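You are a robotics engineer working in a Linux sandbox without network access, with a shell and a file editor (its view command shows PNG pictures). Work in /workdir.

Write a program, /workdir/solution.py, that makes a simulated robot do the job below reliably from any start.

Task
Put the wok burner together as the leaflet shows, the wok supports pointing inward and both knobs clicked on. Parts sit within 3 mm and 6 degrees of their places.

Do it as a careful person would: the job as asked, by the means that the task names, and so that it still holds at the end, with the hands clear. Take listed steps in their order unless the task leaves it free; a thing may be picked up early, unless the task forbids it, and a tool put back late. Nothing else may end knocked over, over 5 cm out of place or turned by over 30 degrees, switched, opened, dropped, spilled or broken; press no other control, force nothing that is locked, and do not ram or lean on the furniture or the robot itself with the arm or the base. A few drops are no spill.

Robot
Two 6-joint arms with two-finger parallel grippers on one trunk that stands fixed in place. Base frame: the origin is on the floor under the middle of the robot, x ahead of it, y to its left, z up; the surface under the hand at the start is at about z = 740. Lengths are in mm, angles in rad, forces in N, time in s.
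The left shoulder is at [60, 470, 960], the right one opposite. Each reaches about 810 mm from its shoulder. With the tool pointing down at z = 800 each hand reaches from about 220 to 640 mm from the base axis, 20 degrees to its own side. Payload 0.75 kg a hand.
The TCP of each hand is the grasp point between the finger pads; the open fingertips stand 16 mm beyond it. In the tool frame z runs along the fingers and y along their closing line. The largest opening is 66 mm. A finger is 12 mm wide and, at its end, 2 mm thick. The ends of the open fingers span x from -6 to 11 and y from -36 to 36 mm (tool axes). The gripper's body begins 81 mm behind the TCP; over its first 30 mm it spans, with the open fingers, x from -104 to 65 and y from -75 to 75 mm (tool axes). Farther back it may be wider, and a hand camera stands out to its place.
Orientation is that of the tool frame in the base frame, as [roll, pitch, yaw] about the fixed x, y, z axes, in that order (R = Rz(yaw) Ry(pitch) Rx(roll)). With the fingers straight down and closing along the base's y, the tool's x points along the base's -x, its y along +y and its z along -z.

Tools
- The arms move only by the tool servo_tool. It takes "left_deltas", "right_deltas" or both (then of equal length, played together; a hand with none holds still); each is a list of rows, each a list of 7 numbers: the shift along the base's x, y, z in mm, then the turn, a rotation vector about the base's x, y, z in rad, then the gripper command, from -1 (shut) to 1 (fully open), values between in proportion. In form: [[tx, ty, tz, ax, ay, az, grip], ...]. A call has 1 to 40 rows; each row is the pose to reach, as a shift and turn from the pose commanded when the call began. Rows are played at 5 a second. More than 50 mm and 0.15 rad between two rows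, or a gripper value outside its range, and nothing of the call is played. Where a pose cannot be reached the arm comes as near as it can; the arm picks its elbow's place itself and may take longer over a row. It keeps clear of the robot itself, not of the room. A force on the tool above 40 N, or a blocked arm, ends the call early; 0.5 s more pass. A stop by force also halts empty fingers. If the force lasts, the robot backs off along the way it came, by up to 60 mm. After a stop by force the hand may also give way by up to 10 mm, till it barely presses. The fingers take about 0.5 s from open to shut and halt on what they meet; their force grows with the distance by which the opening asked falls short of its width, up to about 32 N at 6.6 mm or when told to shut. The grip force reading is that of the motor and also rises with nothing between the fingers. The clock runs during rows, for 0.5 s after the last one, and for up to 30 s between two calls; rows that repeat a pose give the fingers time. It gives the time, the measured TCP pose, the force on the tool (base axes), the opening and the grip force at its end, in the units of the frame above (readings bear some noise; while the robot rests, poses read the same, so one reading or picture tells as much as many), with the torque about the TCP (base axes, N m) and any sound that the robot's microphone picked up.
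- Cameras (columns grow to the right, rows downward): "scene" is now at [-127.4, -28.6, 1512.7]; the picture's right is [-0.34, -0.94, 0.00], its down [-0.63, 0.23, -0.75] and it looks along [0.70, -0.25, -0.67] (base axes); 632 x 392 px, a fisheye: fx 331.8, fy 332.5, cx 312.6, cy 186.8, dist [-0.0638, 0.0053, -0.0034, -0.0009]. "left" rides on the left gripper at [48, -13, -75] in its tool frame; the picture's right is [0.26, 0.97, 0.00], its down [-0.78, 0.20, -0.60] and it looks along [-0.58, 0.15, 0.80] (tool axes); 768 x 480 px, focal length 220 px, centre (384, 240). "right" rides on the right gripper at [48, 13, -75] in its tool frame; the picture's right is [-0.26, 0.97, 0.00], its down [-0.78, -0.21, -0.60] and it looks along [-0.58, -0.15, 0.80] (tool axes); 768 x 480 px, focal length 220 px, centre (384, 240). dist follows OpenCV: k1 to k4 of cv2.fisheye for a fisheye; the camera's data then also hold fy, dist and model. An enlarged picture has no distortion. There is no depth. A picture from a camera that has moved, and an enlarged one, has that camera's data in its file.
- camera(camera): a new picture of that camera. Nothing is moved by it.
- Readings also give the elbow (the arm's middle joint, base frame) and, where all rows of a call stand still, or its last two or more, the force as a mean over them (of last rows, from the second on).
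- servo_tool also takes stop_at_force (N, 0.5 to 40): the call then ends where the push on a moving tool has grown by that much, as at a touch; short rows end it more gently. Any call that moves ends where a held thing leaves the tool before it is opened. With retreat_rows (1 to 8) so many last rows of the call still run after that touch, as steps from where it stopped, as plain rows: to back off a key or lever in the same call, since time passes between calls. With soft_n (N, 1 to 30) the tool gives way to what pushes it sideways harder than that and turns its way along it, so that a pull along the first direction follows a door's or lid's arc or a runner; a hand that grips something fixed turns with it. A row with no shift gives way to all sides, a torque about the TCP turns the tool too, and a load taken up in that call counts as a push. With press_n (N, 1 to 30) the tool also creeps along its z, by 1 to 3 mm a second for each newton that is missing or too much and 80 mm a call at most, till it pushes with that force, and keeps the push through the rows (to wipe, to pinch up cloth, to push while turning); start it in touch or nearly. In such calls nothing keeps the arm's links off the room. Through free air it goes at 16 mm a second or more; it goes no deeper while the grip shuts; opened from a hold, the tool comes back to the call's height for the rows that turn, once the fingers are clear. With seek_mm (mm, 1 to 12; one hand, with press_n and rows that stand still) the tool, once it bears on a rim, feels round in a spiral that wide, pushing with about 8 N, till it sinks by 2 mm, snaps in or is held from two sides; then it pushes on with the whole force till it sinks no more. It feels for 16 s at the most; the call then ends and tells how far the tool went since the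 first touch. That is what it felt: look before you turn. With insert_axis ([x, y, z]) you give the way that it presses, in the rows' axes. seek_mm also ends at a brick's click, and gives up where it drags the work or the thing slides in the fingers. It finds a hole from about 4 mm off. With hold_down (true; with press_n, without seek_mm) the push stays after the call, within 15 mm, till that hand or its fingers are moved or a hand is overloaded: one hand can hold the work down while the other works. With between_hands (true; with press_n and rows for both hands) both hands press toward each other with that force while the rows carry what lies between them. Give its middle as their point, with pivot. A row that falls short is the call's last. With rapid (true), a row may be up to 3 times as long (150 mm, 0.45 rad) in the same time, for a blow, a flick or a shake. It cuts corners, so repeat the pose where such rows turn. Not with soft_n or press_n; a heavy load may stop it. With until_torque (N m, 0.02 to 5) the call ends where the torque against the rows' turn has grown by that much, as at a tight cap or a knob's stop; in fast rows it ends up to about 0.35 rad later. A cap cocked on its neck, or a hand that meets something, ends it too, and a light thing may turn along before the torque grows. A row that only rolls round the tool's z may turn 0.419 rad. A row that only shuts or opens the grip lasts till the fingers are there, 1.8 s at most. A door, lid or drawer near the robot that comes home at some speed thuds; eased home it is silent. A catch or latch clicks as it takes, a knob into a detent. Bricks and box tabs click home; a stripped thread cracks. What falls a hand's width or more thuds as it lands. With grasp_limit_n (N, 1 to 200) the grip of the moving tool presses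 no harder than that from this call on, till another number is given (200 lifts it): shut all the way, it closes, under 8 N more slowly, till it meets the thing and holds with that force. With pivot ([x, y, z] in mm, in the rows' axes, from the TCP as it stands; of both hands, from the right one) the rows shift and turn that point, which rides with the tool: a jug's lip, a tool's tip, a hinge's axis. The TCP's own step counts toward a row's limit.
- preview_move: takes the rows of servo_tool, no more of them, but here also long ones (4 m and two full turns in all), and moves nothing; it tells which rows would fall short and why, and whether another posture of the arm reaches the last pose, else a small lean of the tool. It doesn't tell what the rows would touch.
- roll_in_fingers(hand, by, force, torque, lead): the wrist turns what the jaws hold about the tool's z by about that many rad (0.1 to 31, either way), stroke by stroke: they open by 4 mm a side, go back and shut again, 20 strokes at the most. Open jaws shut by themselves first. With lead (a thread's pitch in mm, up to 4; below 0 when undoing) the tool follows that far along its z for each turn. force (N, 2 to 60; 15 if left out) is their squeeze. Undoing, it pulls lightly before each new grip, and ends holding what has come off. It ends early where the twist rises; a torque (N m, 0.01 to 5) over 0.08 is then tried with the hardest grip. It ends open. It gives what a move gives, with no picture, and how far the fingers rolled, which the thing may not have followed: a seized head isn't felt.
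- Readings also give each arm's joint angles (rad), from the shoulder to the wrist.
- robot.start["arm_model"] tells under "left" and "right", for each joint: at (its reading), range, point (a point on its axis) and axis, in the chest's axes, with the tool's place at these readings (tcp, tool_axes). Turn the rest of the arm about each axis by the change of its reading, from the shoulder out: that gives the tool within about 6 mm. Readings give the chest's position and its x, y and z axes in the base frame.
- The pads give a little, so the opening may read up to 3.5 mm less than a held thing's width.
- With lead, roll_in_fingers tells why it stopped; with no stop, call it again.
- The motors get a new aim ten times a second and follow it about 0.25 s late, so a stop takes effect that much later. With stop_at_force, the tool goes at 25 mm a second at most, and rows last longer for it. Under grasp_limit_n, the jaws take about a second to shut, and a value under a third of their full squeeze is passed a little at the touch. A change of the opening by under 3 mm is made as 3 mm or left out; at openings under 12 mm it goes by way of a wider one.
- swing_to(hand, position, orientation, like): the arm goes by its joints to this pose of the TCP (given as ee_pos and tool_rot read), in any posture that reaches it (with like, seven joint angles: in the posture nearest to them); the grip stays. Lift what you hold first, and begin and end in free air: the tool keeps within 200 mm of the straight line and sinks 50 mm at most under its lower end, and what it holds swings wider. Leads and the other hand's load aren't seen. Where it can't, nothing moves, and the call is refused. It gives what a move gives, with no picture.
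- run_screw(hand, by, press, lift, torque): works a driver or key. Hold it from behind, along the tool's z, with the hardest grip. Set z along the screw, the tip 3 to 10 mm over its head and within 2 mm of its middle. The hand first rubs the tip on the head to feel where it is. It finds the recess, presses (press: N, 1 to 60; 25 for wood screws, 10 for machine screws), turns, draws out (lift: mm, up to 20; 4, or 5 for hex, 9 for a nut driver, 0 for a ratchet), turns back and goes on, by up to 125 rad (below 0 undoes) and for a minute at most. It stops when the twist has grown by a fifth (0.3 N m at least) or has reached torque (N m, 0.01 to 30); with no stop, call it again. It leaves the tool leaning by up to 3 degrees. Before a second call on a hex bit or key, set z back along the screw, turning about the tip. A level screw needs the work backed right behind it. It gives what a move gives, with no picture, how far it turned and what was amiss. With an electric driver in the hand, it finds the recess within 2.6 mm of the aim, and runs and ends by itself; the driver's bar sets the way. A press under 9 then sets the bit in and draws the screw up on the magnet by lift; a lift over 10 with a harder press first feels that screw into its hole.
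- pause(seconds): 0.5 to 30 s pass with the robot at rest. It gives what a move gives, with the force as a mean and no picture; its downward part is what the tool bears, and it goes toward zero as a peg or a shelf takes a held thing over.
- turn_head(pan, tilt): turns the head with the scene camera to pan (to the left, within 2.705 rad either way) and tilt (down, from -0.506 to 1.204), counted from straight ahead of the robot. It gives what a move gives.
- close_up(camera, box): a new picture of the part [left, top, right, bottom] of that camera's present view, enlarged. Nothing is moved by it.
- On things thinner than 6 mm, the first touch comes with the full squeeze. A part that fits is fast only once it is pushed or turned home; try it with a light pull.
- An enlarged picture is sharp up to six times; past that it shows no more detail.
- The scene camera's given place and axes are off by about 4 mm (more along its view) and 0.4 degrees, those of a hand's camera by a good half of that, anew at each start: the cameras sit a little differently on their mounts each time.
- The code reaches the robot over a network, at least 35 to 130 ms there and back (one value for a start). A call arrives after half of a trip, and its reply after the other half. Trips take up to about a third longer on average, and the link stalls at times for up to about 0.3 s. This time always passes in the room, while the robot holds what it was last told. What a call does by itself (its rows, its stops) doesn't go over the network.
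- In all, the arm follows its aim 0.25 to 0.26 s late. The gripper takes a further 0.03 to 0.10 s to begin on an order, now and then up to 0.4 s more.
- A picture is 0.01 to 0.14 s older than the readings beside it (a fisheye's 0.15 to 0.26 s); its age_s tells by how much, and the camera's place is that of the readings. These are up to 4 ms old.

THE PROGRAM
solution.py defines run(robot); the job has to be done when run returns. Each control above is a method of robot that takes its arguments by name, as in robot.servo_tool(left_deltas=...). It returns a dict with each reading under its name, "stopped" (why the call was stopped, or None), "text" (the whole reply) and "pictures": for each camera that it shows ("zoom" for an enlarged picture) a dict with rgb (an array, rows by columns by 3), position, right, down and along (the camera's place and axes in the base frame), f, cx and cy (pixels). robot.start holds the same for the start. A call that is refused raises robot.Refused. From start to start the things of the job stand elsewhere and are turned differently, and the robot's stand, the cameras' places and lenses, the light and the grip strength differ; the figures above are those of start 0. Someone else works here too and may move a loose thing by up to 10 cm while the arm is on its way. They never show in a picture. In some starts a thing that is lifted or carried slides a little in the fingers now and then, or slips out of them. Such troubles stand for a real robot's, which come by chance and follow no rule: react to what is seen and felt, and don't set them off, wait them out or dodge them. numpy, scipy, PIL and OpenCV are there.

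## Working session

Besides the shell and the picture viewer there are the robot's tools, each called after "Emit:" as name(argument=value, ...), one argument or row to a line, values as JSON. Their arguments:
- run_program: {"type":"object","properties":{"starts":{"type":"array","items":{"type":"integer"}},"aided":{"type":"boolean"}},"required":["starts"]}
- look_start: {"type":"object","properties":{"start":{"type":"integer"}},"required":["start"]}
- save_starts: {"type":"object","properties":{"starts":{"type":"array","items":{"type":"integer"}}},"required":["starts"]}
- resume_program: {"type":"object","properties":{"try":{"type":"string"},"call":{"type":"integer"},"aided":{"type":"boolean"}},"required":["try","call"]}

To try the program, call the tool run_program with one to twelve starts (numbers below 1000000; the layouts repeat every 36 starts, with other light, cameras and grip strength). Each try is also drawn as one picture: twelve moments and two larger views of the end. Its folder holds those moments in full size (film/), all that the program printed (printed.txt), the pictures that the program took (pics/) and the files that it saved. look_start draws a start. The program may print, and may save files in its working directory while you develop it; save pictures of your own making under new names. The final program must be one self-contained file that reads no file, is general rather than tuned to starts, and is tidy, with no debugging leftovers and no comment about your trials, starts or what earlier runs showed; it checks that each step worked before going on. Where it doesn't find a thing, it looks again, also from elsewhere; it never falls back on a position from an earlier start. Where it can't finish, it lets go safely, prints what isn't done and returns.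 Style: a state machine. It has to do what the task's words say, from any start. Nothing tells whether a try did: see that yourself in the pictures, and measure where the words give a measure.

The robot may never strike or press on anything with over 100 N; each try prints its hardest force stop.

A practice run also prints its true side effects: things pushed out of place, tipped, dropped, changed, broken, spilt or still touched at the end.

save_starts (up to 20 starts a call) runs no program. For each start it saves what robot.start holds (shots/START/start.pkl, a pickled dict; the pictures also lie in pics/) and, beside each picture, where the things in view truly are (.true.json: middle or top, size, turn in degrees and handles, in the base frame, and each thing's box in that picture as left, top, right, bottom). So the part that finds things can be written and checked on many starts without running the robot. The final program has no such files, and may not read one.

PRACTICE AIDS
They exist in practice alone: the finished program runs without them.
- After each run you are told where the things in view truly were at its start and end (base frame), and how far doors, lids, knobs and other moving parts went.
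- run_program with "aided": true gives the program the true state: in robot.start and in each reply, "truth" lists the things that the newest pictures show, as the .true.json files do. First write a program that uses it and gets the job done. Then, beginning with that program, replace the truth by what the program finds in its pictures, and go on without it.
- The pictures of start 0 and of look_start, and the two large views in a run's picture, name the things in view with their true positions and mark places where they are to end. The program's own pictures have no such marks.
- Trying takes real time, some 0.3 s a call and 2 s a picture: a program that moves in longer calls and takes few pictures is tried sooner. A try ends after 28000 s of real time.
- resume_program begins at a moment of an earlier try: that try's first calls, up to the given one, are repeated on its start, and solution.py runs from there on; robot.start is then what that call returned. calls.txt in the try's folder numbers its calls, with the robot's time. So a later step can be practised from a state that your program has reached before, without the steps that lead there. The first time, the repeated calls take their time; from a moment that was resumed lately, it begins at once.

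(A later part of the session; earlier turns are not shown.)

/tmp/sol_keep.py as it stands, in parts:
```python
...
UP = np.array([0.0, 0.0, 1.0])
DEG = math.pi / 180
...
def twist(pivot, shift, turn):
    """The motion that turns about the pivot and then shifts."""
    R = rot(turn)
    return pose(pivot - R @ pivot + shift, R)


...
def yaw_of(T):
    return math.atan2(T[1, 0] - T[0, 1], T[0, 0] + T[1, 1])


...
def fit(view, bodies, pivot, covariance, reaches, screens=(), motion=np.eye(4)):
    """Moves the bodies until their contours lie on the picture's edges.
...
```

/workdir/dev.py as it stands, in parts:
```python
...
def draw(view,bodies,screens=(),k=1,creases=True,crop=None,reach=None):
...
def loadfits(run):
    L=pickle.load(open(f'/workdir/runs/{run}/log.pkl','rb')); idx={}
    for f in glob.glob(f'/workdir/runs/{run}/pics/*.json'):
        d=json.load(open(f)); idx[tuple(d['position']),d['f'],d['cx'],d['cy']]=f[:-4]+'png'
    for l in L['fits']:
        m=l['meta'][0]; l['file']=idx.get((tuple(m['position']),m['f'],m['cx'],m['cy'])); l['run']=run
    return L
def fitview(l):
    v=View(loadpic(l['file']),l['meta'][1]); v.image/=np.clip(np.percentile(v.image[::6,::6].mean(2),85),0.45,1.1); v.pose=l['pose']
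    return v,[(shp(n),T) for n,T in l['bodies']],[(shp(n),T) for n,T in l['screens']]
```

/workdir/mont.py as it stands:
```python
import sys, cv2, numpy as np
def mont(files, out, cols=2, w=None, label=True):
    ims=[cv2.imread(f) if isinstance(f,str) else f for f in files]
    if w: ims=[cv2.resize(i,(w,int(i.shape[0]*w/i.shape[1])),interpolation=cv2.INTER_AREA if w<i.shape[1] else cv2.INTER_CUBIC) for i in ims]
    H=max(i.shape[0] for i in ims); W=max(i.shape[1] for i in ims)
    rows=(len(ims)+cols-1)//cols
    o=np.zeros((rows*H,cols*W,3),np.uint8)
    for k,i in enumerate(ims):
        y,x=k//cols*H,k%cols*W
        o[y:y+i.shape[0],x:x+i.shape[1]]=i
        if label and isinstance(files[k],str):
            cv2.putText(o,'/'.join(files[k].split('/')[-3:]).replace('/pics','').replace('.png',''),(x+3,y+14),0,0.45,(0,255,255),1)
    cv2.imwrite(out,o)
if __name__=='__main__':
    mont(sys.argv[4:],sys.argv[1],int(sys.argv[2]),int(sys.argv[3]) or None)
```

```bash
cd /workdir && cat src/g_plan.py src/h_scene.py
```

```text
# ---------------------------------------------------------------- planning

HEADINGS = np.arange(72) * 5 * DEG
LEANS = np.arange(-20, 61, 5) * DEG
PINCH = np.array([2.5, 0.0, 7.0])       # about where the pads touch a part, in tool axes
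HOVER = 45.0                            # how high above a grip the hand first looks
TABLE_EDGE = -208.0                     # seen from the frame


def gripper_points(opening):
    """Points on the skin of the fingers, the gripper's body and the camera, and on its line of sight, in tool axes."""
    points = [(-0.55 * z, 0, z) for z in (-24, -34, -45, -56)]
    for z in (16, 11, 6, 0, -7, -15, -24, -34, -45, -56, -68):
        share = min((16 - z) / 61, 1.0)
        back, front, thick = -2 - 20 * share - 4 * (z < -50), 9.5 + 13 * share + 9 * (z < -40), 2 + 22 * share
        points += [(x, side * (opening / 2 + y), z) for side in (-1, 1) for y in (0, thick / 2, thick)
                   for x in np.linspace(back, front, 3)]
    points += [(x, y, -78) for x in (-18, 0, 18) for y in np.linspace(-75, 75, 11)]
    points += [(x, y, z) for x, z in ((35, -68), (53, -68), (60, -78), (66, -95), (66, -125)) for y in np.linspace(-36, 36, 5)]
    points += [(x, y, -90) for x in np.linspace(-104, -30, 6) for y in np.linspace(-40, 40, 5)]
    points += [(x, y, z) for x, y in ((-112, -40), (-112, 40), (0, -75), (0, 75)) for z in (-115, -150)]
    points += [(x, y, z) for x in (-45, 45) for y in (-45, 45) for z in (-190, -240)]
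    return np.array(points)


class Relief:
    """The heights of the table and of what stands on it."""

    def __init__(self, things, cell=2.0, corner=(60, -800), size=(940, 1500), margins=(2, 6, 10)):
        self.cell, self.corner = cell, np.array(corner, float)
        heights = np.full((int(size[0] / cell), int(size[1] / cell)), TABLE, np.float32)
        for thing in things:
            reach = max(thing.kind.radius, thing.kind.height) + 10
            low, high = self.cells(thing.pose[:2, 3] + [[-reach], [reach]], heights.shape)
            patch = heights[low[0]:high[0], low[1]:high[1]]
            patch[:] = np.maximum(patch, self.tops(thing, tuple(low), tuple(high)))
        discs = [cv2.getStructuringElement(cv2.MORPH_ELLIPSE, (2 * int(m / cell) + 1,) * 2) for m in margins]
        self.layers = [cv2.dilate(heights, disc) for disc in discs]

    def cells(self, places, shape):
        return np.clip(np.rint((places - self.corner) / self.cell).astype(int), 0, np.array(shape) - 1)

    def tops(self, thing, low, high):
        key = thing.pose.tobytes(), self.cell, low, high
        if thing.drawn[0] != key:
            xy = np.moveaxis(np.mgrid[low[0]:high[0], low[1]:high[1]], 0, -1) * self.cell + self.corner
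            eye, back = thing.pose[:3, 3] + UP * 1e5, inv(thing.pose)
            feet = np.c_[xy.reshape(-1, 2), np.full(xy.size // 2, TABLE)]
            hits = np.minimum(thing.kind.shape.first_hit(apply(back, eye), apply(back, feet)), 1)
            thing.drawn = key, (eye[2] + hits * (TABLE - eye[2])).reshape(xy.shape[:2])
        return thing.drawn[1]

    def headroom(self, points):
        """For each margin, how far the lowest of each row of points stays above everything."""
        i, j = np.moveaxis(self.cells(points[..., :2], self.layers[0].shape), -1, 0)
        return [(points[..., 2] - layer[i, j]).min(-1) for layer in self.layers]


def spread_points(poses, points):
    return points @ np.swapaxes(poses[..., :3, :3], -1, -2) + poses[..., None, :3, 3]


@functools.lru_cache(maxsize=None)
def grasps(kind):
    """Tool poses in the part's frame, a row for each lean, hold and side and a column for each heading, and their costs."""
    rows, costs = [], []
    for (height, pad), side, lean in itertools.product(kind.holds, (-1, 1) if kind.wall else (0,), LEANS):
        G = np.tile(np.eye(4), (len(HEADINGS), 1, 1))
        G[:, :3, :3] = tool_turn(HEADINGS, lean, -side * kind.slant)
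        G[:, :3, 3] = spin(HEADINGS, 2)[..., 1] * side * kind.wall + UP * height - G[:, :3, :3] @ [PINCH[0], 0, pad]
        rows.append(G)
        costs.append(((lean - 10 * DEG) / (28 * DEG)) ** 2 + 0.8 * (pad > kind.holds[0][1]))
    G, cost = np.array(rows), np.tile(np.array(costs)[:, None], len(HEADINGS))
    if kind.turns:
        own = Relief([Thing(kind, upright(0, 0, TABLE))], 0.5, (-100, -100), (200, 200), (0.5, 3))
        touch, near = own.headroom(spread_points(G, gripper_points(kind.width + 5)) + UP * TABLE)
        cost = np.where(touch > 0.5, cost + 0.9 * (near < 0.5), np.inf)
    return G, cost


def platform_cost(arm, poses, points):
    """The robot keeps clear of its platform by where it reads its gripper to be, and bearing down takes that lower."""
    x, _, z = np.moveaxis(spread_points(arm.chain.forward(arm.solve(poses)), points[points[:, 2] < -60]), -1, 0)
    gap = np.hypot(np.maximum(x - PLATFORM_FRONT, 0), np.maximum(z - 10 - TABLE - PLATFORM_TOP, 0)).min(-1)
    return np.where(gap > 4, 6 * ramp(gap, 22, 8) ** 2, np.inf)


def toil(arm, poses, relief, opening):
    """The cost of having the tool at each pose, and of getting there from above."""
    cost, points = np.maximum(arm.strain(poses), arm.strain(shifted(poses, UP * 50))), gripper_points(opening)
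    fine = np.isfinite(cost)
    body = points[:, 2] < -60             # it is given the wider margins
    touch, near, wide = relief.headroom(spread_points(poses[fine], points[~body]))
    touch, near, wide = np.minimum([touch, near, wide], np.array(relief.headroom(spread_points(poses[fine], points[body])))[[1, 2, 2]])
    cost[fine] += np.where(touch > 2, 1.5 * (near < 2) + 0.5 * (wide < 2), np.inf)
    close = np.isfinite(cost) & (poses[..., 0, 3] < PLATFORM_FRONT + 250)
    cost[close] += platform_cost(arm, poses[close], points)
    return cost


def openings(kind):
    """How wide the fingers are to take the part, and to let it go."""
    return (kind.width + 12,) * 2 if kind.wall else (kind.width + 20, kind.width + 7)


def taking_costs(arm, kind, T, relief):
    G, cost = grasps(kind)
    return cost + toil(arm, T @ G, relief, openings(kind)[0]) + arm.overload(T @ G, kind.weight)


def putting_costs(arm, kind, T, relief):
    """For each grasp, the least cost of putting the part at T in any turn that looks the same."""
    poses = T @ grasps(kind)[0]
    cost = toil(arm, poses, relief, openings(kind)[1]) + 0.25 * arm.overload(poses, kind.weight)
    if kind is RING:
        cost += 9 * ramp(np.arccos(-poses[..., 2, 2]), 18 * DEG, 42 * DEG) ** 2      # a lean brings the camera down to its rim
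    repeats = kind.turns or len(HEADINGS)
    return np.tile(cost.reshape(len(cost), repeats, -1).min(1), repeats)


@dataclasses.dataclass
class Plan:
    cost: float
    grasp: np.ndarray             # the tool's pose in the part's frame
    arm: Arm
    part: Thing
    seat: int = None              # where the part goes: onto this seat, or else
    spot: np.ndarray = None       # to this pose on the table, to be taken anew
    landing: np.ndarray = None    # the pose into which it tips from there, if it is being stood up


def cheapest(kind, costs):
    index = np.unravel_index(costs.argmin(), costs.shape)
    return float(costs[index]), grasps(kind)[0][index]


def direct_plans(arms, part, seats, relief):
    kind, plans = part.kind, []
    for arm in arms:
        taking = taking_costs(arm, kind, part.pose, relief)
        for number, seat in seats.items():
            plans.append(Plan(*cheapest(kind, taking + putting_costs(arm, kind, seat, relief)), arm, part, number))
    return plans


def free_spots(frame, relief, room, inset):
    """Places on the table with so much room round them and so far from its edge, the nearest to the robot's middle first."""
    spots = np.array([frame.pose @ pose((x, y, 0)) for x in np.arange(TABLE_EDGE + inset, 141, 20) for y in range(-420, 421, 20)])
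    bare = cv2.distanceTransform((relief.layers[0] < TABLE + 0.5).astype(np.uint8), cv2.DIST_L2, 5) * relief.cell
    rooms = bare[tuple(relief.cells(spots[:, :2, 3], bare.shape).T)]
    return sorted(spots[rooms >= min(room, rooms.max() - 10)], key=lambda T: math.hypot(T[0, 3] - 250, T[1, 3]))


def some_of(items, count):
    """Up to count of the items: most of the first ones, and few of the last."""
    return [items[k] for k in np.unique((np.linspace(0, 1, count) ** 3 * len(items)).astype(int)) if k < len(items)]


def crowding(kind, spot, relief):
    """For each heading of a part at a spot, the cost of its standing near other things."""
    poses = np.tile(spot, (len(HEADINGS), 1, 1))
    poses[:, :3, :3] = spot[:3, :3] @ spin(HEADINGS, 2)
    _, near, wide = relief.headroom(spread_points(poses, kind.shape.edges[::3, :3]))
    return np.where(near > -1, 2.0 * (wide < -1), np.inf)


def relay_plan(arms, part, seats, frame, relief):
    """The best way to set the part down where, and so turned that, a hand can then bring it to a seat."""
    kind, (G, own) = part.kind, grasps(part.kind)
    taking = [taking_costs(arm, kind, part.pose, relief) for arm in arms]
    seating = [own + np.min([putting_costs(arm, kind, S, relief) for S in seats.values()], 0) for arm in arms]
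    best, foot = Plan(np.inf, G[0, 0], arms[0], part), kind.wall or 16
    spots = [(spot, crowding(kind, spot, relief)) for spot in free_spots(frame, relief, foot + 12, min(foot + 12, 60))]
    for spot, crowded in some_of([pair for pair in spots if np.isfinite(pair[1]).any()], 60):
        there = [taking_costs(arm, kind, spot, relief) - np.minimum(own, 99) for arm in arms]
        for k in np.flatnonzero(np.isfinite(crowded if kind.turns else crowded[:1])):
            turned = [np.roll(cost, -k, axis=1) for cost in there]
            at_once = min((a + b).min() for a, b in zip(turned, seating))
            by_a_third_grip = [(a + own).min() + b.min() + 3 for a, b in zip(turned, seating)]
            for arm, a, b, by_other_hand in zip(arms, taking, turned, by_a_third_grip[::-1]):
                cost, grasp = cheapest(kind, a + (b if kind.turns else b.min(1, keepdims=True)))
                cost += crowded[k] + min(at_once, by_other_hand)
                if cost < best.cost:
                    best = Plan(cost, grasp, arm, part, spot=spot @ upright(0, 0, 0, HEADINGS[k]))
    return best


@functools.lru_cache(maxsize=None)
def odd_grasps(kind):
    """Fingertip grasps for a part that lies askew: a row for each heading and end, a column for each lean all round."""
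    ends = (49,) if kind is HEAD else (kind.holds[-1][0] - 1, 9)
    G = np.tile(np.eye(4), (len(kind.axes) * len(ends), len(HEADINGS), 1, 1))
    for row, (heading, height) in zip(G, itertools.product(kind.axes, ends)):
        row[:, :3, :3] = tool_turn(heading * DEG, HEADINGS)
        row[:, :3, 3] = UP * height - row[:, :3, :3] @ [PINCH[0], 0, 10]
    x, y, z = np.moveaxis(spread_points(np.linalg.inv(G), kind.shape.edges[:, :3]), -1, 0)
    share = np.minimum((16 - z) / 61, 1)
    beside = np.maximum(np.maximum(-1.5 - 19.7 * share - x, x - 8.4 - 13.6 * share), z - 16)
    swept = (np.abs(y) > kind.width / 2 + 1) & (np.abs(y) < openings(kind)[0] / 2 + 3 + 22 * share)
    room = np.where(swept | (z < -60), beside, 10).min(-1)
    beyond = np.abs(G[..., 2, 3] + 16 * G[..., 2, 2] - kind.height / 2) > kind.height / 2 - 4
    return G, np.where(room > 1, 3 * ramp(room, 5, 1) + 3 * beyond, np.inf)


def odd_costs(arm, kind, poses, relief):
    """For each pose of the part, the cost of each odd grasp. The fingers have to close level."""
    G, costs = odd_grasps(kind)[0], []
    for batch in np.array_split(poses, len(poses) // 24 + 1):
        tools = batch[:, None, None] @ G
        lean = np.arctan2(-tools[..., 2, 0], -tools[..., 2, 2])
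        level = (np.abs(tools[..., 2, 1]) < 0.06) & (lean > -38 * DEG) & (lean < 57 * DEG)
        costs.append(np.full(level.shape, np.inf))
        costs[-1][level] = (toil(arm, tools[level], relief, openings(kind)[0]) + arm.overload(tools[level], kind.weight)
                            + ((lean[level] - 8 * DEG) / (30 * DEG)) ** 2)
    return np.concatenate(costs)


def righting_plan(arms, part, frame, relief):
    """The first of at most three moves that stand a fallen part up. Each may leave it to tip the last bit by itself."""
    kind, (G, own) = part.kind, odd_grasps(part.kind)
    spots = some_of(free_spots(frame, relief, kind.radius + 40, 70), 16)
    places = np.array([spot @ upright(0, 0, 0, yaw) @ rest for rest in kind.rests for spot in spots for yaw in HEADINGS[::4]])
    slacks = np.arange(-1, 2) if kind is HEAD else np.arange(-5, 6)
    there = [odd_costs(arm, kind, shifted(places, UP * 5), relief) for arm in arms]
    left = np.where(places[:, 2, 2] > 0.98, np.linalg.norm(places[:, :3, 3] - part.middle, axis=1) / 400, np.inf)
    for _ in range(3):
        putting = [cost + left[:, None, None] for cost in there]
        onward = [np.array([np.roll(cost.min(0), -k, 1) + own + 0.08 * k * k + 4 for k in slacks]) for cost in putting]
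        left = np.min([left] + [(cost + after.min(0)).min((1, 2)) for cost, after in zip(there, onward)], 0)
    count = kind.turns or len(HEADINGS)
    spins = np.array([upright(0, 0, 0, k * 2 * math.pi / count) for k in range(count)])
    totals = np.array([odd_costs(arm, kind, part.pose @ spins, relief)[:, None] + after for arm, after in zip(arms, onward)])
    a, turn, slack, row, lean = np.unravel_index(totals.argmin(), totals.shape)
    last = (lean + slacks[slack]) % len(HEADINGS)
    landing, grasp = places[putting[a][:, row, last].argmin()], spins[turn] @ G[row, lean]
    spot = landing @ G[row, last] @ inv(grasp)
    return Plan(float(totals.min()), grasp, arms[a], part, None, shifted(spot, UP * (TABLE - kind.heights(spot)[0])),
                landing @ inv(spins[turn]))


def easiest_turn(arm, kind, T, grasp, relief, count):
    """Of count turns of the part at T, the one in which the hand best lets it go, and its cost."""
    options = np.array([T @ upright(0, 0, 0, k * 2 * math.pi / count) for k in range(count)])
    costs = toil(arm, options @ grasp, relief, openings(kind)[1])
    return options[costs.argmin()], float(costs.min())


def unloading_spot(arm, kind, grasp, meant, spots, relief):
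    """The best pose on the table for a part that is held unlike it was meant: upright, or so near that it rights itself."""
    here, opening, options = (arm.tool @ inv(grasp))[:3, 3], openings(kind)[1], []
    for share in (0.0, 0.5, 1.0):
        tilted = pose(turn=rot(rotvec(meant @ inv(grasp)) * share))
        foot, tips = kind.heights(tilted)[0], apply(tilted @ grasp, gripper_points(opening))[:, 2].min() - 3
        places = np.array(spots)[:, None] @ pose(turn=spin(HEADINGS[::2], 2)) @ shifted(tilted, -UP * min(foot, tips))
        costs = toil(arm, places @ grasp, relief, opening) + np.linalg.norm(places[..., :3, 3] - here, axis=-1) / 200
        costs += (angle_between(tilted[:3, 2], UP) / (8 * DEG)) ** 2 + max(foot - tips, 0) / 2
        options.append((costs.min(), places[np.unravel_index(costs.argmin(), costs.shape)]))
    return min(options, key=lambda option: option[0])


def route(arm, goal, relief, points):
    """Joint positions that lead up, and those that lead across and down to the goal, with the points (tool axes) kept clear."""
    start, best = arm.tool, None
    for height in TABLE + np.array([60, 100, 130, 160, 190, 220, 260, 300, 340]):
        up, down = (arm.line(T, shifted(T, UP * max(height - T[2, 3], 0))) for T in (start, goal))
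        a, b = up[-1], down[-1]
        for tucked in (0.0, 0.25, 0.5):
            via = np.minimum((a + b) / 2 + tucked * np.array([0, -1, 1, 0, 0, 0]), arm.chain.limits[:, 1] - 0.1)
            shares = np.linspace(0, 1, int(np.abs(b - a).max() / 0.03) + 3)[:, None]
            path = np.vstack([a + (via - a) * shares, via + (b - via) * shares])
            room = relief.headroom(spread_points(arm.tool_at(path), points))[2].min()
            if best is None or room > best[0] + 3:
                best = room, (up, [via] + down[::-1])
            if room > 14:
                return best[1]
    trace("route room", best[0])  # dev
    return best[1]


# ---------------------------------------------------------------- what stands where

WORKTOP = np.array([[-222.0, -540.0], [460.0, 540.0]])        # its corners, seen from the frame
STANDING = spread(5, 0.3, 0.2, 5)
PAINTED = {BLACK: (HEAD, SUPPORT, BLACK_KNOB), BRASS: (LARGE_CAP, SMALL_CAP), RED: (RED_KNOB,)}

Sighting = collections.namedtuple("Sighting", "quality thing")


def settle(view, kind, T, screens, covariance=STANDING):
    """Fits a thing that lies about at T, and tells how well it fits."""
    thing = Thing(kind, T)
    match = fit(view, [thing.body], thing.middle, covariance, (8, 4, 2.5, 1.5), screens)
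    shift = (apply(match.motion, thing.middle) - thing.middle) * [1, 1, 0]
    thing.pose = twist(thing.middle, shift, UP * yaw_of(match.motion)) @ T
    return Sighting(match.quality, thing)


def seek(view, kind, place, span, yaws, screens, rest=np.eye(4), covariance=STANDING):
    """The best sighting of a kind of thing within span of a place."""
    poses = [upright(*place[:2], TABLE, yaw) @ rest for yaw in yaws]
    return settle(view, kind, scan(view, kind.shape, poses, span, max(3, span / 12))[0], screens, covariance)


def best_of(sightings):
    return max(sightings, key=lambda sighting: sighting.quality)


def recognise(view, kind, place, span, rests, screens, covariance=STANDING):
    """The best sighting of a kind of thing near a place, in any of the rests and at any turn."""
    sightings = []
    for rest in rests:
        yaws = kind.yaws(10 * DEG) if abs(rest[2, 2]) > 0.98 else HEADINGS[::2]
        for group in np.array_split(yaws, len(yaws) // 12 + 1):
            sightings.append(seek(view, kind, place, span, group, screens, rest, covariance))
    return best_of(sightings)


class Scene:
    def __init__(self, robot):
        self.robot = robot
        self.platform = Thing(PLATFORM, upright(0, 0, TABLE))
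        self.frame = self.leaflet = self.room = self.lens = None
        self.parts = []
        self.fallen = set()               # the kinds of which a part may have fallen over

    @property
    def things(self):
        return [thing for thing in (self.frame, self.leaflet, self.room, self.platform, *self.parts) if thing]

    def seated(self, kind):
        return [part for part in self.parts if part.kind is kind and part.seat is not None]

    def loose(self, kind=None):
        return [part for part in self.parts if kind in (None, part.kind) and part.seat is None]

    def missing(self, kind):
        return kind.count - len(self.seated(kind)) - len(self.loose(kind))

    def screens(self, *without):
        """The bodies that may hide something."""
        bodies = [thing.body for thing in self.things if thing not in (self.room, self.platform, *without)]
        return bodies + [(PLATFORM.shape, shifted(self.platform.pose, (-7, 0, -6)))]

    def on_worktop(self, points):
        local = apply(inv(self.frame.pose), points)[..., :2]
        return ((local > WORKTOP[0]) & (local < WORKTOP[1])).all(-1)

    def picture(self, points=None):
        """A picture of the scene camera, enlarged to take in the points if there are any."""
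        if points is None:
            picture = self.robot.camera(camera="scene")["pictures"]["scene"]
            view = self.lens = View(picture, (1, 1, 1))
        else:
            picture = self.robot.close_up(camera="scene", box=enlargement(self.lens, points))["pictures"]["zoom"]
            view = View(picture, (1, 1, 1))
            view.screen([thing.body for thing in (self.leaflet,) if thing])
        middle = (420, -50) if points is None else np.mean(points, 0)
        return View(picture, table_colour(view, middle, 190))

    def find_frame(self):
        """Finds the frame and the leaflet behind it. What is on the frame goes with it."""
        view = self.picture()
        poses = [upright(450, y, TABLE, yaw) for y in (-250, 0, 250) for yaw in np.arange(-40, 50, 10) * DEG]
        rough = Thing(FRAME, scan(view, FRAME.shape, poses, 220, 12)[0])
        view = self.picture(rough.bounds(50))
        mounted = [part for part in self.parts if part.seat is not None]
        screens = [(part.kind.shape, rough.pose @ inv(self.frame.pose) @ part.pose) for part in mounted]
        quality, frame = best_of(settle(view, FRAME, rough.pose @ upright(0, 0, 0, k * math.pi / 2), screens) for k in range(4))
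        quality, frame = settle(view, FRAME, frame.pose, screens)
        trace("frame", quality, frame.pose[:2, 3], yaw_of(frame.pose) / DEG)  # dev
        if quality < 0.35:
            return False
        for part in mounted:
            part.pose = frame.pose @ inv(self.frame.pose) @ part.pose
        self.frame, self.room = frame, Thing(SURROUNDINGS, frame.pose)
        guess = frame.pose @ pose((260, 0, 0))
        view = self.picture(apply(guess, list(itertools.product((-40, 140), (-310, 310), (0, 280)))))
        quality, self.leaflet = seek(view, LEAFLET, guess[:, 3], 110, yaw_of(guess) + np.arange(-9, 10, 3) * DEG, [frame.body])
        trace("leaflet", quality, (inv(frame.pose) @ self.leaflet.pose)[:2, 3], yaw_of(self.leaflet.pose) / DEG)  # dev
        show("leaflet", view, [self.leaflet.body, frame.body])  # dev
        return True

    def unchanged(self):
        """Whether one picture still shows the frame and each loose part where they were."""
        view = self.picture()
        scores = [scan(view, thing.kind.shape, [thing.pose], 9, 3)[1] for thing in (self.frame, *self.loose())]
        trace("roll call", np.array(scores) * 100)  # dev
        if scores[0] < 0.1:
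            self.find_frame()
        return min(scores) > 0.1

    def twists(self, parts):
        """By what angle the scene camera shows each part that is on the frame turned from its believed pose."""
        view = self.picture(self.frame.bounds(0))
        frame = settle(view, FRAME, self.frame.pose, self.screens(self.frame)).thing
        view.pose = self.frame.pose @ inv(frame.pose) @ view.pose
        matches = [fit(view, [part.body], part.pose[:3, 3], spread(1.5, 1, 0.5, 5), (6, 3, 1.5), self.screens(part)) for part in parts]
        trace("twists", np.array([(*part.middle[:2], match.quality * 100, (yaw_of(match.motion @ part.pose)) / DEG) for part, match in zip(parts, matches)]).ravel())  # dev
        show("review", view, [(part.kind.shape, match.motion @ part.pose) for part, match in zip(parts, matches)], self.screens(*parts))  # dev
        return [yaw_of(match.motion) if match.quality > 0.3 else 0.0 for match in matches]

    def survey(self):
        """Finds the loose parts anew. Those that the scene camera cannot see are believed to be where they were."""
        before = self.loose()
        self.parts = [part for part in self.parts if part not in before]
        for y in (-330, 330, 0):
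            view = self.picture(apply(self.frame.pose, list(itertools.product((-222, 400), (y - 220, y + 220), (0, 50)))))
            self.take_stock(view)
            show("survey", view, [thing.body for thing in self.parts + [self.frame]])  # dev
        for part in before:
            counts = [len(Contour(self.lens, [part.body], screens).points) for screens in (self.screens(), ())]
            if self.missing(part.kind) and counts[0] < 0.6 * counts[1] and self.is_free(part):
                self.parts.append(part)

    def is_free(self, part):
        """Whether no other part is known to stand in its place."""
        return all(norm(part.middle - other.middle) > 22 for other in self.loose())

    def take_stock(self, view, in_front=()):
        """Adds the missing parts that the view shows on the worktop."""
        def note(sighting):
            quality, part = sighting
            whole = in_front or view.shows(view.project(part.bounds(0))).all()
            trace("  sighting", part.kind.name, quality, part.middle, part.pose[2, :3], bool(whole))  # dev
            clear = quality > (0.4 if part.kind.shape.faint else 0.6)
            if clear and whole and self.missing(part.kind) and self.on_worktop(part.middle) and self.is_free(part):
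                self.parts.append(part)
                view.screen([part.body])

        view.screen([*in_front, *self.screens()])
        places = apply(self.frame.pose, [(x, y, 0) for x in range(-140, 400, 120) for y in range(-480, 481, 120)])
        for kind in (RING, PAN):
            if self.missing(kind):
                rough = [scan(view, kind.shape, [pose(place)], 88, 8) for place in places if view.shows(view.project(place))]
                rough = sorted(rough, key=lambda found: -found[1])[:4]
                if rough:
                    note(best_of(settle(view, kind, T, [*in_front, *self.screens()]) for T, _ in rough))
        pixels = np.stack(np.meshgrid(*map(np.arange, view.size)), -1)
        places = view.on_plane(pixels, TABLE + 15)
        depths = (places - view.eye) @ view.pose[:3, 2]
        for paint, kinds in PAINTED.items():
            blobs = (view.map(paint, 1.0) > 0.5) & self.on_worktop(places) & (depths > 0)
            for _ in range(14):
                if not any(self.missing(kind) for kind in kinds):
                    break
                girth = cv2.distanceTransform((blobs & (view.clear > 0.5)).astype(np.uint8), cv2.DIST_L2, 3) * depths / view.f
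                peak = np.unravel_index(girth.argmax(), girth.shape)
                if girth[peak] < 4.5:
                    break
                screens = [*in_front, *self.screens()]
                note(best_of(recognise(view, kind, places[peak], 55 if kind is HEAD else 15,
                                       kind.rests if kind in self.fallen else kind.rests[:1], screens) for kind in kinds))
                blobs &= np.linalg.norm(places - places[peak], axis=2) > 20
```

```bash
cd /workdir && cat dev.py devhooks.py sub.py; cat src/c_vision.py
```

```text
import glob, pickle, json, time, sys
for f in sorted(glob.glob('/workdir/src/[a-y]_*.py')): exec(compile(open(f).read(),f,'exec'))
from mont import mont
np.set_printoptions(precision=2,suppress=True,linewidth=200)
def loadpic(f):
    d=json.load(open(f.replace('.png','.json'))); d['rgb']=cv2.imread(f)[:,:,::-1].copy(); return d
def guess_white(rgb):
    a=rgb[::4,::4].reshape(-1,3).astype(float)+1
    m=(a[:,2]/a[:,0]>0.6)&(a[:,2]/a[:,0]<1.15)&(a.sum(1)>180)
    return np.median(a[m],0)
def mkview(p): 
    v=View(p,guess_white(p['rgb'][:p['rgb'].shape[0]//2])); v.rgb=p['rgb']; return v
def draw(view,bodies,screens=(),k=1,creases=True,crop=None,reach=None):
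    im=np.clip(view.image*170,0,255).astype(np.uint8)[:,:,::-1].copy()
    o=np.zeros(2)
    if crop is not None: im=im[crop[1]:crop[3],crop[0]:crop[2]]; o=np.array(crop[:2])
    im=cv2.resize(im,None,fx=k,fy=k,interpolation=cv2.INTER_CUBIC)
    c=Contour(view,bodies,screens,creases)
    ok=np.ones(len(c.points))
    if reach: c.search(reach); ok=agreement(c.offsets,c.merits,np.zeros(len(ok)),1.5)[1]
    for p,r,w in zip(c.pixels,c.rims,ok):
        q=((p-o+0.5)*k-0.5)*16
        cv2.circle(im,(int(q[0]),int(q[1])),12,((0,255,0) if r else (255,255,0)) if w>0.3 else (255,0,255),-1,cv2.LINE_AA,4)
    return im
def loadlog(run):
    L=pickle.load(open(f'/workdir/runs/{run}/log.pkl','rb'))
    for l in L:
        if 'pic' in l: l['pic']['rgb']=cv2.imdecode(l['pic']['rgb'],1)
    return L
NAMES={'enamel drip pan':PAN,'burner head':HEAD,'small flame cap':SMALL_CAP,'large flame cap':LARGE_CAP,'wind ring':RING,'wok support':SUPPORT,'red valve knob':RED_KNOB,'black valve knob':BLACK_KNOB}
def truething(t):
    T=upright(t['centre'][0],t['centre'][1],740,math.radians(t['yaw'])); k=NAMES[t['name']]
    return Thing(k,T@pose((24.5,0,0)) if k is SUPPORT else T)
def truths(st):
    out={}
    for c in ('scene','left','right'):
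        d=json.load(open(f'/workdir/shots/{st}/pics/000_{c}.true.json'))
        for t in (d if isinstance(d,list) else d['things']): out[t['name'],tuple(t['centre'])]=t
    return list(out.values())
KINDS={k.name:k for k in (FRAME,LEAFLET,*STEPS)}
def shp(n): return KINDS[n].shape if isinstance(n,str) else finger_shape(n,1.0)
def loadfits(run):
    L=pickle.load(open(f'/workdir/runs/{run}/log.pkl','rb')); idx={}
    for f in glob.glob(f'/workdir/runs/{run}/pics/*.json'):
        d=json.load(open(f)); idx[tuple(d['position']),d['f'],d['cx'],d['cy']]=f[:-4]+'png'
    for l in L['fits']:
        m=l['meta'][0]; l['file']=idx.get((tuple(m['position']),m['f'],m['cx'],m['cy'])); l['run']=run
    return L
def fitview(l):
    v=View(loadpic(l['file']),l['meta'][1]); v.image/=np.clip(np.percentile(v.image[::6,::6].mean(2),85),0.45,1.1); v.pose=l['pose']
    return v,[(shp(n),T) for n,T in l['bodies']],[(shp(n),T) for n,T in l['screens']]


# ---- dev hooks
import os, time, pickle
np.set_printoptions(precision=1, suppress=True, linewidth=200)
_T0 = time.time(); _N = [0, 1]
def trace(*a):
    with open('trace.txt', 'a') as f:
        print(*[('%.2f' % x if isinstance(x, float) else x) for x in a], file=f)
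def show(tag, view, bodies, screens=()):
    im = np.clip(view.image * 170, 0, 255).astype(np.uint8)[:, :, ::-1].copy()
    c = Contour(view, bodies, screens, True).search(4)
    if len(c.points):
        ok = agreement(c.offsets, c.merits, np.zeros(len(c.points)), 1.5)[1]
        for p, r, w in zip(c.pixels, c.rims, ok):
            cv2.circle(im, (int(p[0] * 16), int(p[1] * 16)), 12, ((0, 255, 0) if r else (255, 255, 0)) if w > 0.3 else (255, 0, 255), -1, cv2.LINE_AA, 4)
    os.makedirs('v', exist_ok=True); _N[0] += 1
    cv2.imwrite('v/%03d_%s.jpg' % (_N[0], tag), im, [cv2.IMWRITE_JPEG_QUALITY, 88])
    with open('trace.txt', 'r+') as f:
        s = f.read(); f.seek(len(s) - 1); f.write(' #%d\n' % _N[0])

_LOG = {'moves': [], 'fits': []}
def trace_reply(arm, reply):
    arm.last = reply
    extra = [l for l in reply["text"].splitlines() if not l.startswith(("left_", "right_", "chest", "head", "t:", "left joints allow", "right joints allow"))]
    if extra: trace("!!", *extra)
def log_move(arm, start, aim, rows):
    import sys
    _LOG['moves'].append(dict(side=arm.side, start=start, aim=aim, end=arm.joints, cmd=arm.command, way=arm.way, burden=arm.burden, trim=arm.trim, rows=rows, by=[sys._getframe(k).f_code.co_name for k in (2, 3, 4)]))
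def _name(shape):
    return next((k.name for k in (FRAME, LEAFLET, *STEPS) if k.shape is shape), None) or float(np.abs(shape.edges[:, 1]).min() * 2)
def log_fit(tag, view, bodies, screens, **more):
    _LOG['fits'].append(dict(tag=tag, n=_N[0] + 1, meta=view.meta, pose=view.pose, bodies=[(_name(s), T) for s, T in bodies], screens=[(_name(s), T) for s, T in screens], **more))
    if tag == 'placed': flush_logs()
def flush_logs():
    pickle.dump(_LOG, open('log.pkl', 'wb'))
def sub(f,a,b,n=1):
    s=open(f).read(); assert a in s,(f,a); open(f,'w').write(s.replace(a,b,n))
def between(f,a,b,new):
    s=open(f).read(); i=s.index(a); j=s.index(b,i+1) if b else len(s); open(f,'w').write(s[:i]+new+s[j:])

# ---------------------------------------------------------------- pictures

def ramp(x, low, high):
    return np.clip((x - low) / (high - low), 0, 1)


def likeness(rgb, paint):
    """How much each colour, taken relative to the table's, looks like the paint (0 to 1)."""
    r, g, b = np.moveaxis(np.log(rgb + 0.04), -1, 0)
    light = (r + g + b) / 3
    cold, ruddy = b - (r + g) / 2, r - g
    plain = ramp(np.abs(cold - 0.15), 0.55, 0.35) * ramp(np.abs(ruddy + 0.04), 0.35, 0.2)
    if paint == BLUE:
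        return ramp(b - r, 0.18, 0.38) * ramp(light, -0.2, -0.45)
    if paint == BRASS:
        return ramp(-cold, 0.2, 0.5) * ramp(ruddy, 0.6, 0.45)
    if paint == RED:
        return ramp(ruddy, 0.12, 0.3) * ramp(g - b, 0.5, 0.3)
    if paint == BLACK:
        return ramp(light, -0.85, -1.25) * ramp(np.abs(cold - 0.1), 0.65, 0.4) * ramp(ruddy, 0.45, 0.3)
    if paint == WHITE:
        return plain * ramp(light, -1.0, -0.6)
    return plain * ramp(light, -1.7, -1.2)


class View:
    """One picture, with its camera's pose as the robot reads it."""

    def __init__(self, picture, white):
        self.image = picture["rgb"].astype(np.float32) / np.asarray(white, np.float32)
        axes = np.array([picture["right"], picture["down"], picture["along"]], float).T
        self.pose = pose(picture["position"], Rotation.from_matrix(axes).as_matrix())
        self.f = picture["f"]
        self.centre = np.array([picture["cx"], picture["cy"]]) - 0.5
        self.dist = picture.get("dist") if picture.get("model") == "fisheye" else None
        self.size = np.array(self.image.shape[1::-1])
        self.blurred, self.maps = {}, {}
        self.clear = np.ones(self.image.shape[:2], np.float32)

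    @property
    def eye(self):
        return self.pose[:3, 3]

    def project(self, points):
        q = (np.asarray(points, float) - self.eye) @ self.pose[:3, :3]
        flat = q[..., :2] / np.maximum(q[..., 2:], 1.0)
        if self.dist is not None:
            radius = np.linalg.norm(flat, axis=-1, keepdims=True) + 1e-9
            angle = np.arctan(radius)
            flat *= angle / radius * np.polyval([*self.dist[::-1], 1], angle ** 2)
        return flat * self.f + self.centre

    def rays(self, pixels):
        flat = (np.asarray(pixels, float) - self.centre) / self.f
        return np.concatenate([flat, np.ones_like(flat[..., :1])], -1) @ self.pose[:3, :3].T

    def on_plane(self, pixels, z):
        rays = self.rays(pixels)
        return self.eye + rays * (z - self.eye[2]) / rays[..., 2:]

    def shows(self, pixels, margin=0):
        return ((pixels >= margin) & (pixels <= self.size - 1 - margin)).all(-1)

    def sample(self, pixels, blur=0.7):
        if blur not in self.blurred:
            self.blurred[blur] = cv2.GaussianBlur(self.image, (0, 0), blur)
        grid = np.ascontiguousarray(pixels, np.float32)
        return cv2.remap(self.blurred[blur], grid, None, cv2.INTER_LINEAR, borderMode=cv2.BORDER_REPLICATE)

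    def screen(self, bodies):
        """Notes which pixels the bodies cover."""
        width, height = self.size // 4
        pixels = np.stack(np.meshgrid(np.arange(width), np.arange(height)), -1).reshape(-1, 2) * 4 + 1.5
        rays = unit(self.rays(pixels))
        clear = np.ones(len(pixels), np.float32)
        for shape, T in bodies:
            near = np.linalg.norm(np.cross(rays, T[:3, 3] - self.eye), axis=1) < shape.extent
            clear[near] *= shape.first_hit(apply(inv(T), self.eye), apply(inv(T), self.eye + 2000 * rays[near])) > 1
        self.clear *= cv2.resize(cv2.erode(clear.reshape(height, width), None), tuple(map(int, self.size)))

    def map(self, paint, blur):
        """The likeness to a paint or, with none, the strength of edges by twice their direction."""
        blur = 2 ** (round(2 * math.log2(max(blur, 0.7))) / 2)
        if (paint, blur) not in self.maps:
            if paint is None:
                logs = np.log(cv2.GaussianBlur(self.image, (0, 0), max(0.8, blur / 3)) + 0.1)
                slope = (cv2.Sobel(logs, -1, 1, 0) + 1j * cv2.Sobel(logs, -1, 0, 1)) / 8 * max(1.2, blur / 3)
                doubled = (slope ** 2).mean(2)
                doubled = doubled / (np.abs(doubled) + 0.015 ** 2)
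                plane = np.dstack([doubled.real, doubled.imag])
            else:
                plane = likeness(cv2.GaussianBlur(self.image, (0, 0), 0.7), paint)
            self.maps[paint, blur] = cv2.GaussianBlur(plane.astype(np.float32), (0, 0), blur)
        return self.maps[paint, blur]


def lookup(plane, pixels):
    """Values at a table of pixels; nought outside the picture."""
    return cv2.remap(plane, np.ascontiguousarray(pixels, np.float32), None, cv2.INTER_LINEAR)


class Contour:
    """The visible contour points of some bodies in one view, and the picture's edges near them."""

    def __init__(self, view, bodies, screens=(), creases=False):
        eye = view.eye
        pieces = []
        for shape, T in bodies:
            points, tangents, outward, paints, rims = shape.outline(apply(inv(T), eye))
            pieces.append((apply(T, points), tangents @ T[:3, :3].T, outward @ T[:3, :3].T, paints, rims))
        points, tangents, outward, paints, rims = map(np.concatenate, zip(*pieces))
        normals = np.cross(tangents, unit(points - eye))
        keep = (np.linalg.norm(normals, axis=1) > 0.2) & view.shows(view.project(points), 3)
        keep &= ((points - eye) @ view.pose[:3, 2] > 15) & (rims | creases)
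        normals = unit(normals) * np.sign((normals * outward).sum(1) + 1e-9)[:, None]
        points, normals, paints, rims, outward = (a[keep] for a in (points, normals, paints, rims, outward))
        probes = points + 0.25 * np.where(rims[:, None], normals, unit(outward))
        keep = np.ones(len(points), bool)
        for number, (shape, T) in enumerate((*screens, *bodies)):
            back = inv(T)
            hits = shape.first_hit(apply(back, eye), apply(back, probes[keep]))
            if number >= len(screens) and not shape.faint:
                rims[keep] &= np.isinf(hits)
            keep[keep] = hits > 1
        self.view = view
        self.points, self.normals, self.paints, self.rims = (a[keep] for a in (points, normals, paints, rims))
        self.pixels = view.project(self.points)
        plane = self.normals @ view.pose[:3, :2]
        self.across = unit(plane)
        self.gain = view.f / np.linalg.norm(plane, axis=1) / ((self.points - eye) @ view.pose[:3, 2])

    def search(self, reach, count=3):
        """Looks across the contour for edges, up to reach pixels away; keeps the likeliest."""
        if not len(self.points):
            self.offsets = self.merits = np.zeros((0, count))
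            return self
        stride = 1 if reach <= 14 else 2 if reach <= 32 else 4
        steps = np.arange(-int(reach / stride) - 4, int(reach / stride) + 5) * stride
        grid = self.pixels[:, None] + steps[None, :, None] * self.across[:, None]
        side = self.across[:, None, ::-1] * [1.5 * stride, -1.5 * stride]
        line = sum(self.view.sample(grid + k * side, 0.7 * stride) for k in (-1, 0, 1)) / 3
        slope = np.linalg.norm(line[:, 2:] - line[:, :-2], axis=2)
        level = np.linalg.norm(line[:, 1:-1], axis=2) + 0.25
        before, here, after = slope[:, 1:-3], slope[:, 2:-2], slope[:, 3:-1]
        merit = ramp(here / level[:, 2:-2], 0.015, 0.09) * ((here >= before) & (here > after))
        for paint in np.unique(self.paints):
            rows = self.paints == paint
            like = likeness(line[rows], paint)
            outside = np.minimum(like[:, 6:], like[:, 5:-1])
            if paint == BLACK:
                like = likeness(0.65 * line[rows], paint)      # it may have a sheen
            inside = np.maximum(like[:, :-6], like[:, 1:-5])
            if paint in (BLUE, BRASS, RED, BLACK):
                fits = np.where(self.rims[rows, None], inside * (1 - 0.8 * outside), 0.6 * inside * outside)
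            else:
                fits = 0.2 + 0.8 * inside if paint == STEEL else inside
            merit[rows] *= fits
        merit *= self.view.shows(grid[:, 3:-3], 2)
        places = steps[3:-3] + stride * 0.5 * (before - after) / np.minimum(before - 2 * here + after, -1e-6)
        best = np.argsort(-merit * (1 - 0.3 * np.abs(steps[3:-3]) / reach), axis=1)[:, :count]
        self.offsets = np.take_along_axis(places, best, 1)
        self.merits = np.take_along_axis(merit, best, 1)
        return self

    def jacobian(self, pivot):
        """Pixels across the contour for a shift of the bodies and a turn about the pivot."""
        return np.c_[self.normals, np.cross(self.points - pivot, self.normals)] * self.gain[:, None]


def agreement(offsets, merits, expected, width):
    """For each contour point the edge that agrees best with the expected offset, and its weight."""
    weights = merits / (1 + ((offsets - expected[:, None]) / width) ** 2) ** 2
    best = weights.argmax(1)[:, None]
    return np.take_along_axis(offsets, best, 1)[:, 0], np.take_along_axis(weights, best, 1)[:, 0]


def scan(view, shape, poses, span, step):
    """Slides each pose level by up to span; gives the one that fits the picture best, and its score."""
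    marks = np.arange(-int(span / step), int(span / step) + 1) * step
    shifts = np.array([(x, y, 0.0) for x in marks for y in marks if math.hypot(x, y) <= span + step / 2])
    best, top = poses[0], 0.0
    for T in poses:
        contour = Contour(view, [(shape, T)], creases=shape.faint)
        rows = np.flatnonzero(contour.paints != STEEL)
        rows = rows[::len(rows) // 150 + 1]
        if len(rows) < 12:
            continue
        points, across, paint = contour.points[rows], contour.across[rows], contour.paints[rows[0]]
        blur = 0.45 * step * float(np.median(contour.gain))
        pixels = view.project(points + shifts[:, None])
        weights = lookup(view.clear, pixels)
        if shape.faint:
            doubled = np.c_[across[:, 0] ** 2 - across[:, 1] ** 2, 2 * across[:, 0] * across[:, 1]]
            merits = (lookup(view.map(None, blur), pixels) * doubled).sum(2)
        else:
            plane, aside = view.map(paint, blur), across * (1 + 1.6 * blur)
            merits = lookup(plane, pixels - aside) * (1 - lookup(plane, pixels + aside))
        scores = (merits * weights).sum(1) / np.maximum(weights.sum(1), 0.6 * len(rows))
        if scores.max() > top:
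            best, top = shifted(T, shifts[scores.argmax()]), float(scores.max())
    return best, top


Match = collections.namedtuple("Match", "motion information quality count")


def fit(view, bodies, pivot, covariance, reaches, screens=(), motion=np.eye(4)):
    """Moves the bodies until their contours lie on the picture's edges.

    The covariance is that of their shift and their turn about the pivot; each reach (mm) is one round's."""
    prior = np.linalg.inv(covariance)
    faint, step = bodies[0][0].faint, bodies[0][0].step
    for reach in reaches:
        contour = Contour(view, [(shape, motion @ T) for shape, T in bodies], screens, faint or reach < 1.3)
        if len(contour.points) < 8:
            return Match(motion, np.zeros((6, 6)), 0.0, 0)
        gain = float(np.median(contour.gain))
        contour.search(max(reach * gain, 3))
        centre = apply(motion, pivot)
        J, gone, x = contour.jacobian(centre), np.r_[centre - pivot, rotvec(motion)], np.zeros(6)
        for width in np.maximum(np.geomspace(0.7, 0.2, 6) * reach * gain, 0.8):
            offsets, weights = agreement(contour.offsets, contour.merits, J @ x, width)
            weights = weights * step / 5 / (0.4 * width ** 2 + (0.05 * gain) ** 2)
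            information = J.T @ (J * weights[:, None])
            x = np.linalg.solve(information + prior, J.T @ (weights * offsets) - prior @ gone)
        motion = twist(centre, x[:3], x[3:]) @ motion
    judged = contour.rims | faint
    weights = agreement(contour.offsets, contour.merits, J @ x, max(0.7 * gain, 1.5))[1]
    return Match(motion, information, float(weights[judged].sum() / max(judged.sum(), 22)), int(judged.sum()))


def search(view, bodies, pivot, covariance, starts, screens=(), keep=4):
    """Fits roughly from each of the starting motions and finely from the likeliest; gives the best match."""
    def fit_from(start, reaches):
        match = fit(view, [(shape, start @ T) for shape, T in bodies], apply(start, pivot), covariance, reaches, screens)
        return match._replace(motion=match.motion @ start)

    def judged(match):
        return match._replace(quality=match.quality * min(match.count / usual, 1))     # a pose that hides itself proves little

    rough = [fit_from(start, (3.5,)) for start in starts]
    usual = max(0.7 * np.median([match.count for match in rough]), 1)
    likeliest = sorted(map(judged, rough), key=lambda match: -match.quality)[:keep]
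    return max((judged(fit_from(match.motion, (2.5, 1.2, 0.8))) for match in likeliest), key=lambda match: match.quality)


def spread(level, height, tilt, yaw):
    """A covariance for a shift (mm) and a turn (degrees)."""
    return np.diag(np.array([level, level, height, tilt * DEG, tilt * DEG, yaw * DEG]) ** 2)
```

```bash
cd /workdir && cat > an31.py <<'E'
from dev import *
L=loadfits('031_start50')
ims=[]
for l in L['fits']:
    if l['n'] in (86,87,88) and l['tag']=='locate' and l['bodies'][0][0]=='burner head':
        v,b,s=fitview(l)
        out=[]
        for yaw in (0,-2,2):
            m=fit(v,b,l['pivot'],l['covariance'],(5,2.5,1.2,0.8),s,twist(l['pivot'],0,UP*yaw*DEG))
            out.append((round(m.quality,2),m.count,round(yaw_of(m.motion)/DEG,2)))
        print(l['n'],out)
        m=fit(v,b,l['pivot'],l['covariance'],(5,2.5,1.2,0.8),s)
        ims.append(draw(v,[(b[0][0],m.motion@b[0][1])],s,reach=4))
cv2.imwrite('v/a.png',np.vstack([np.hstack(ims[:2]),np.hstack(ims[2:4])]))
E
python3 an31.py
```

```text
86 [(0.82, 31, -0.01), (0.82, 31, -0.01), (0.82, 31, -0.01)]
87 [(0.57, 32, -0.04), (0.56, 32, -0.07), (0.56, 32, -0.2)]
88 [(0.57, 115, -2.24), (0.57, 115, -2.24), (0.57, 115, -2.24)]
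88 [(0.76, 50, -0.2), (0.76, 54, -0.21), (0.76, 52, -0.21)]
```

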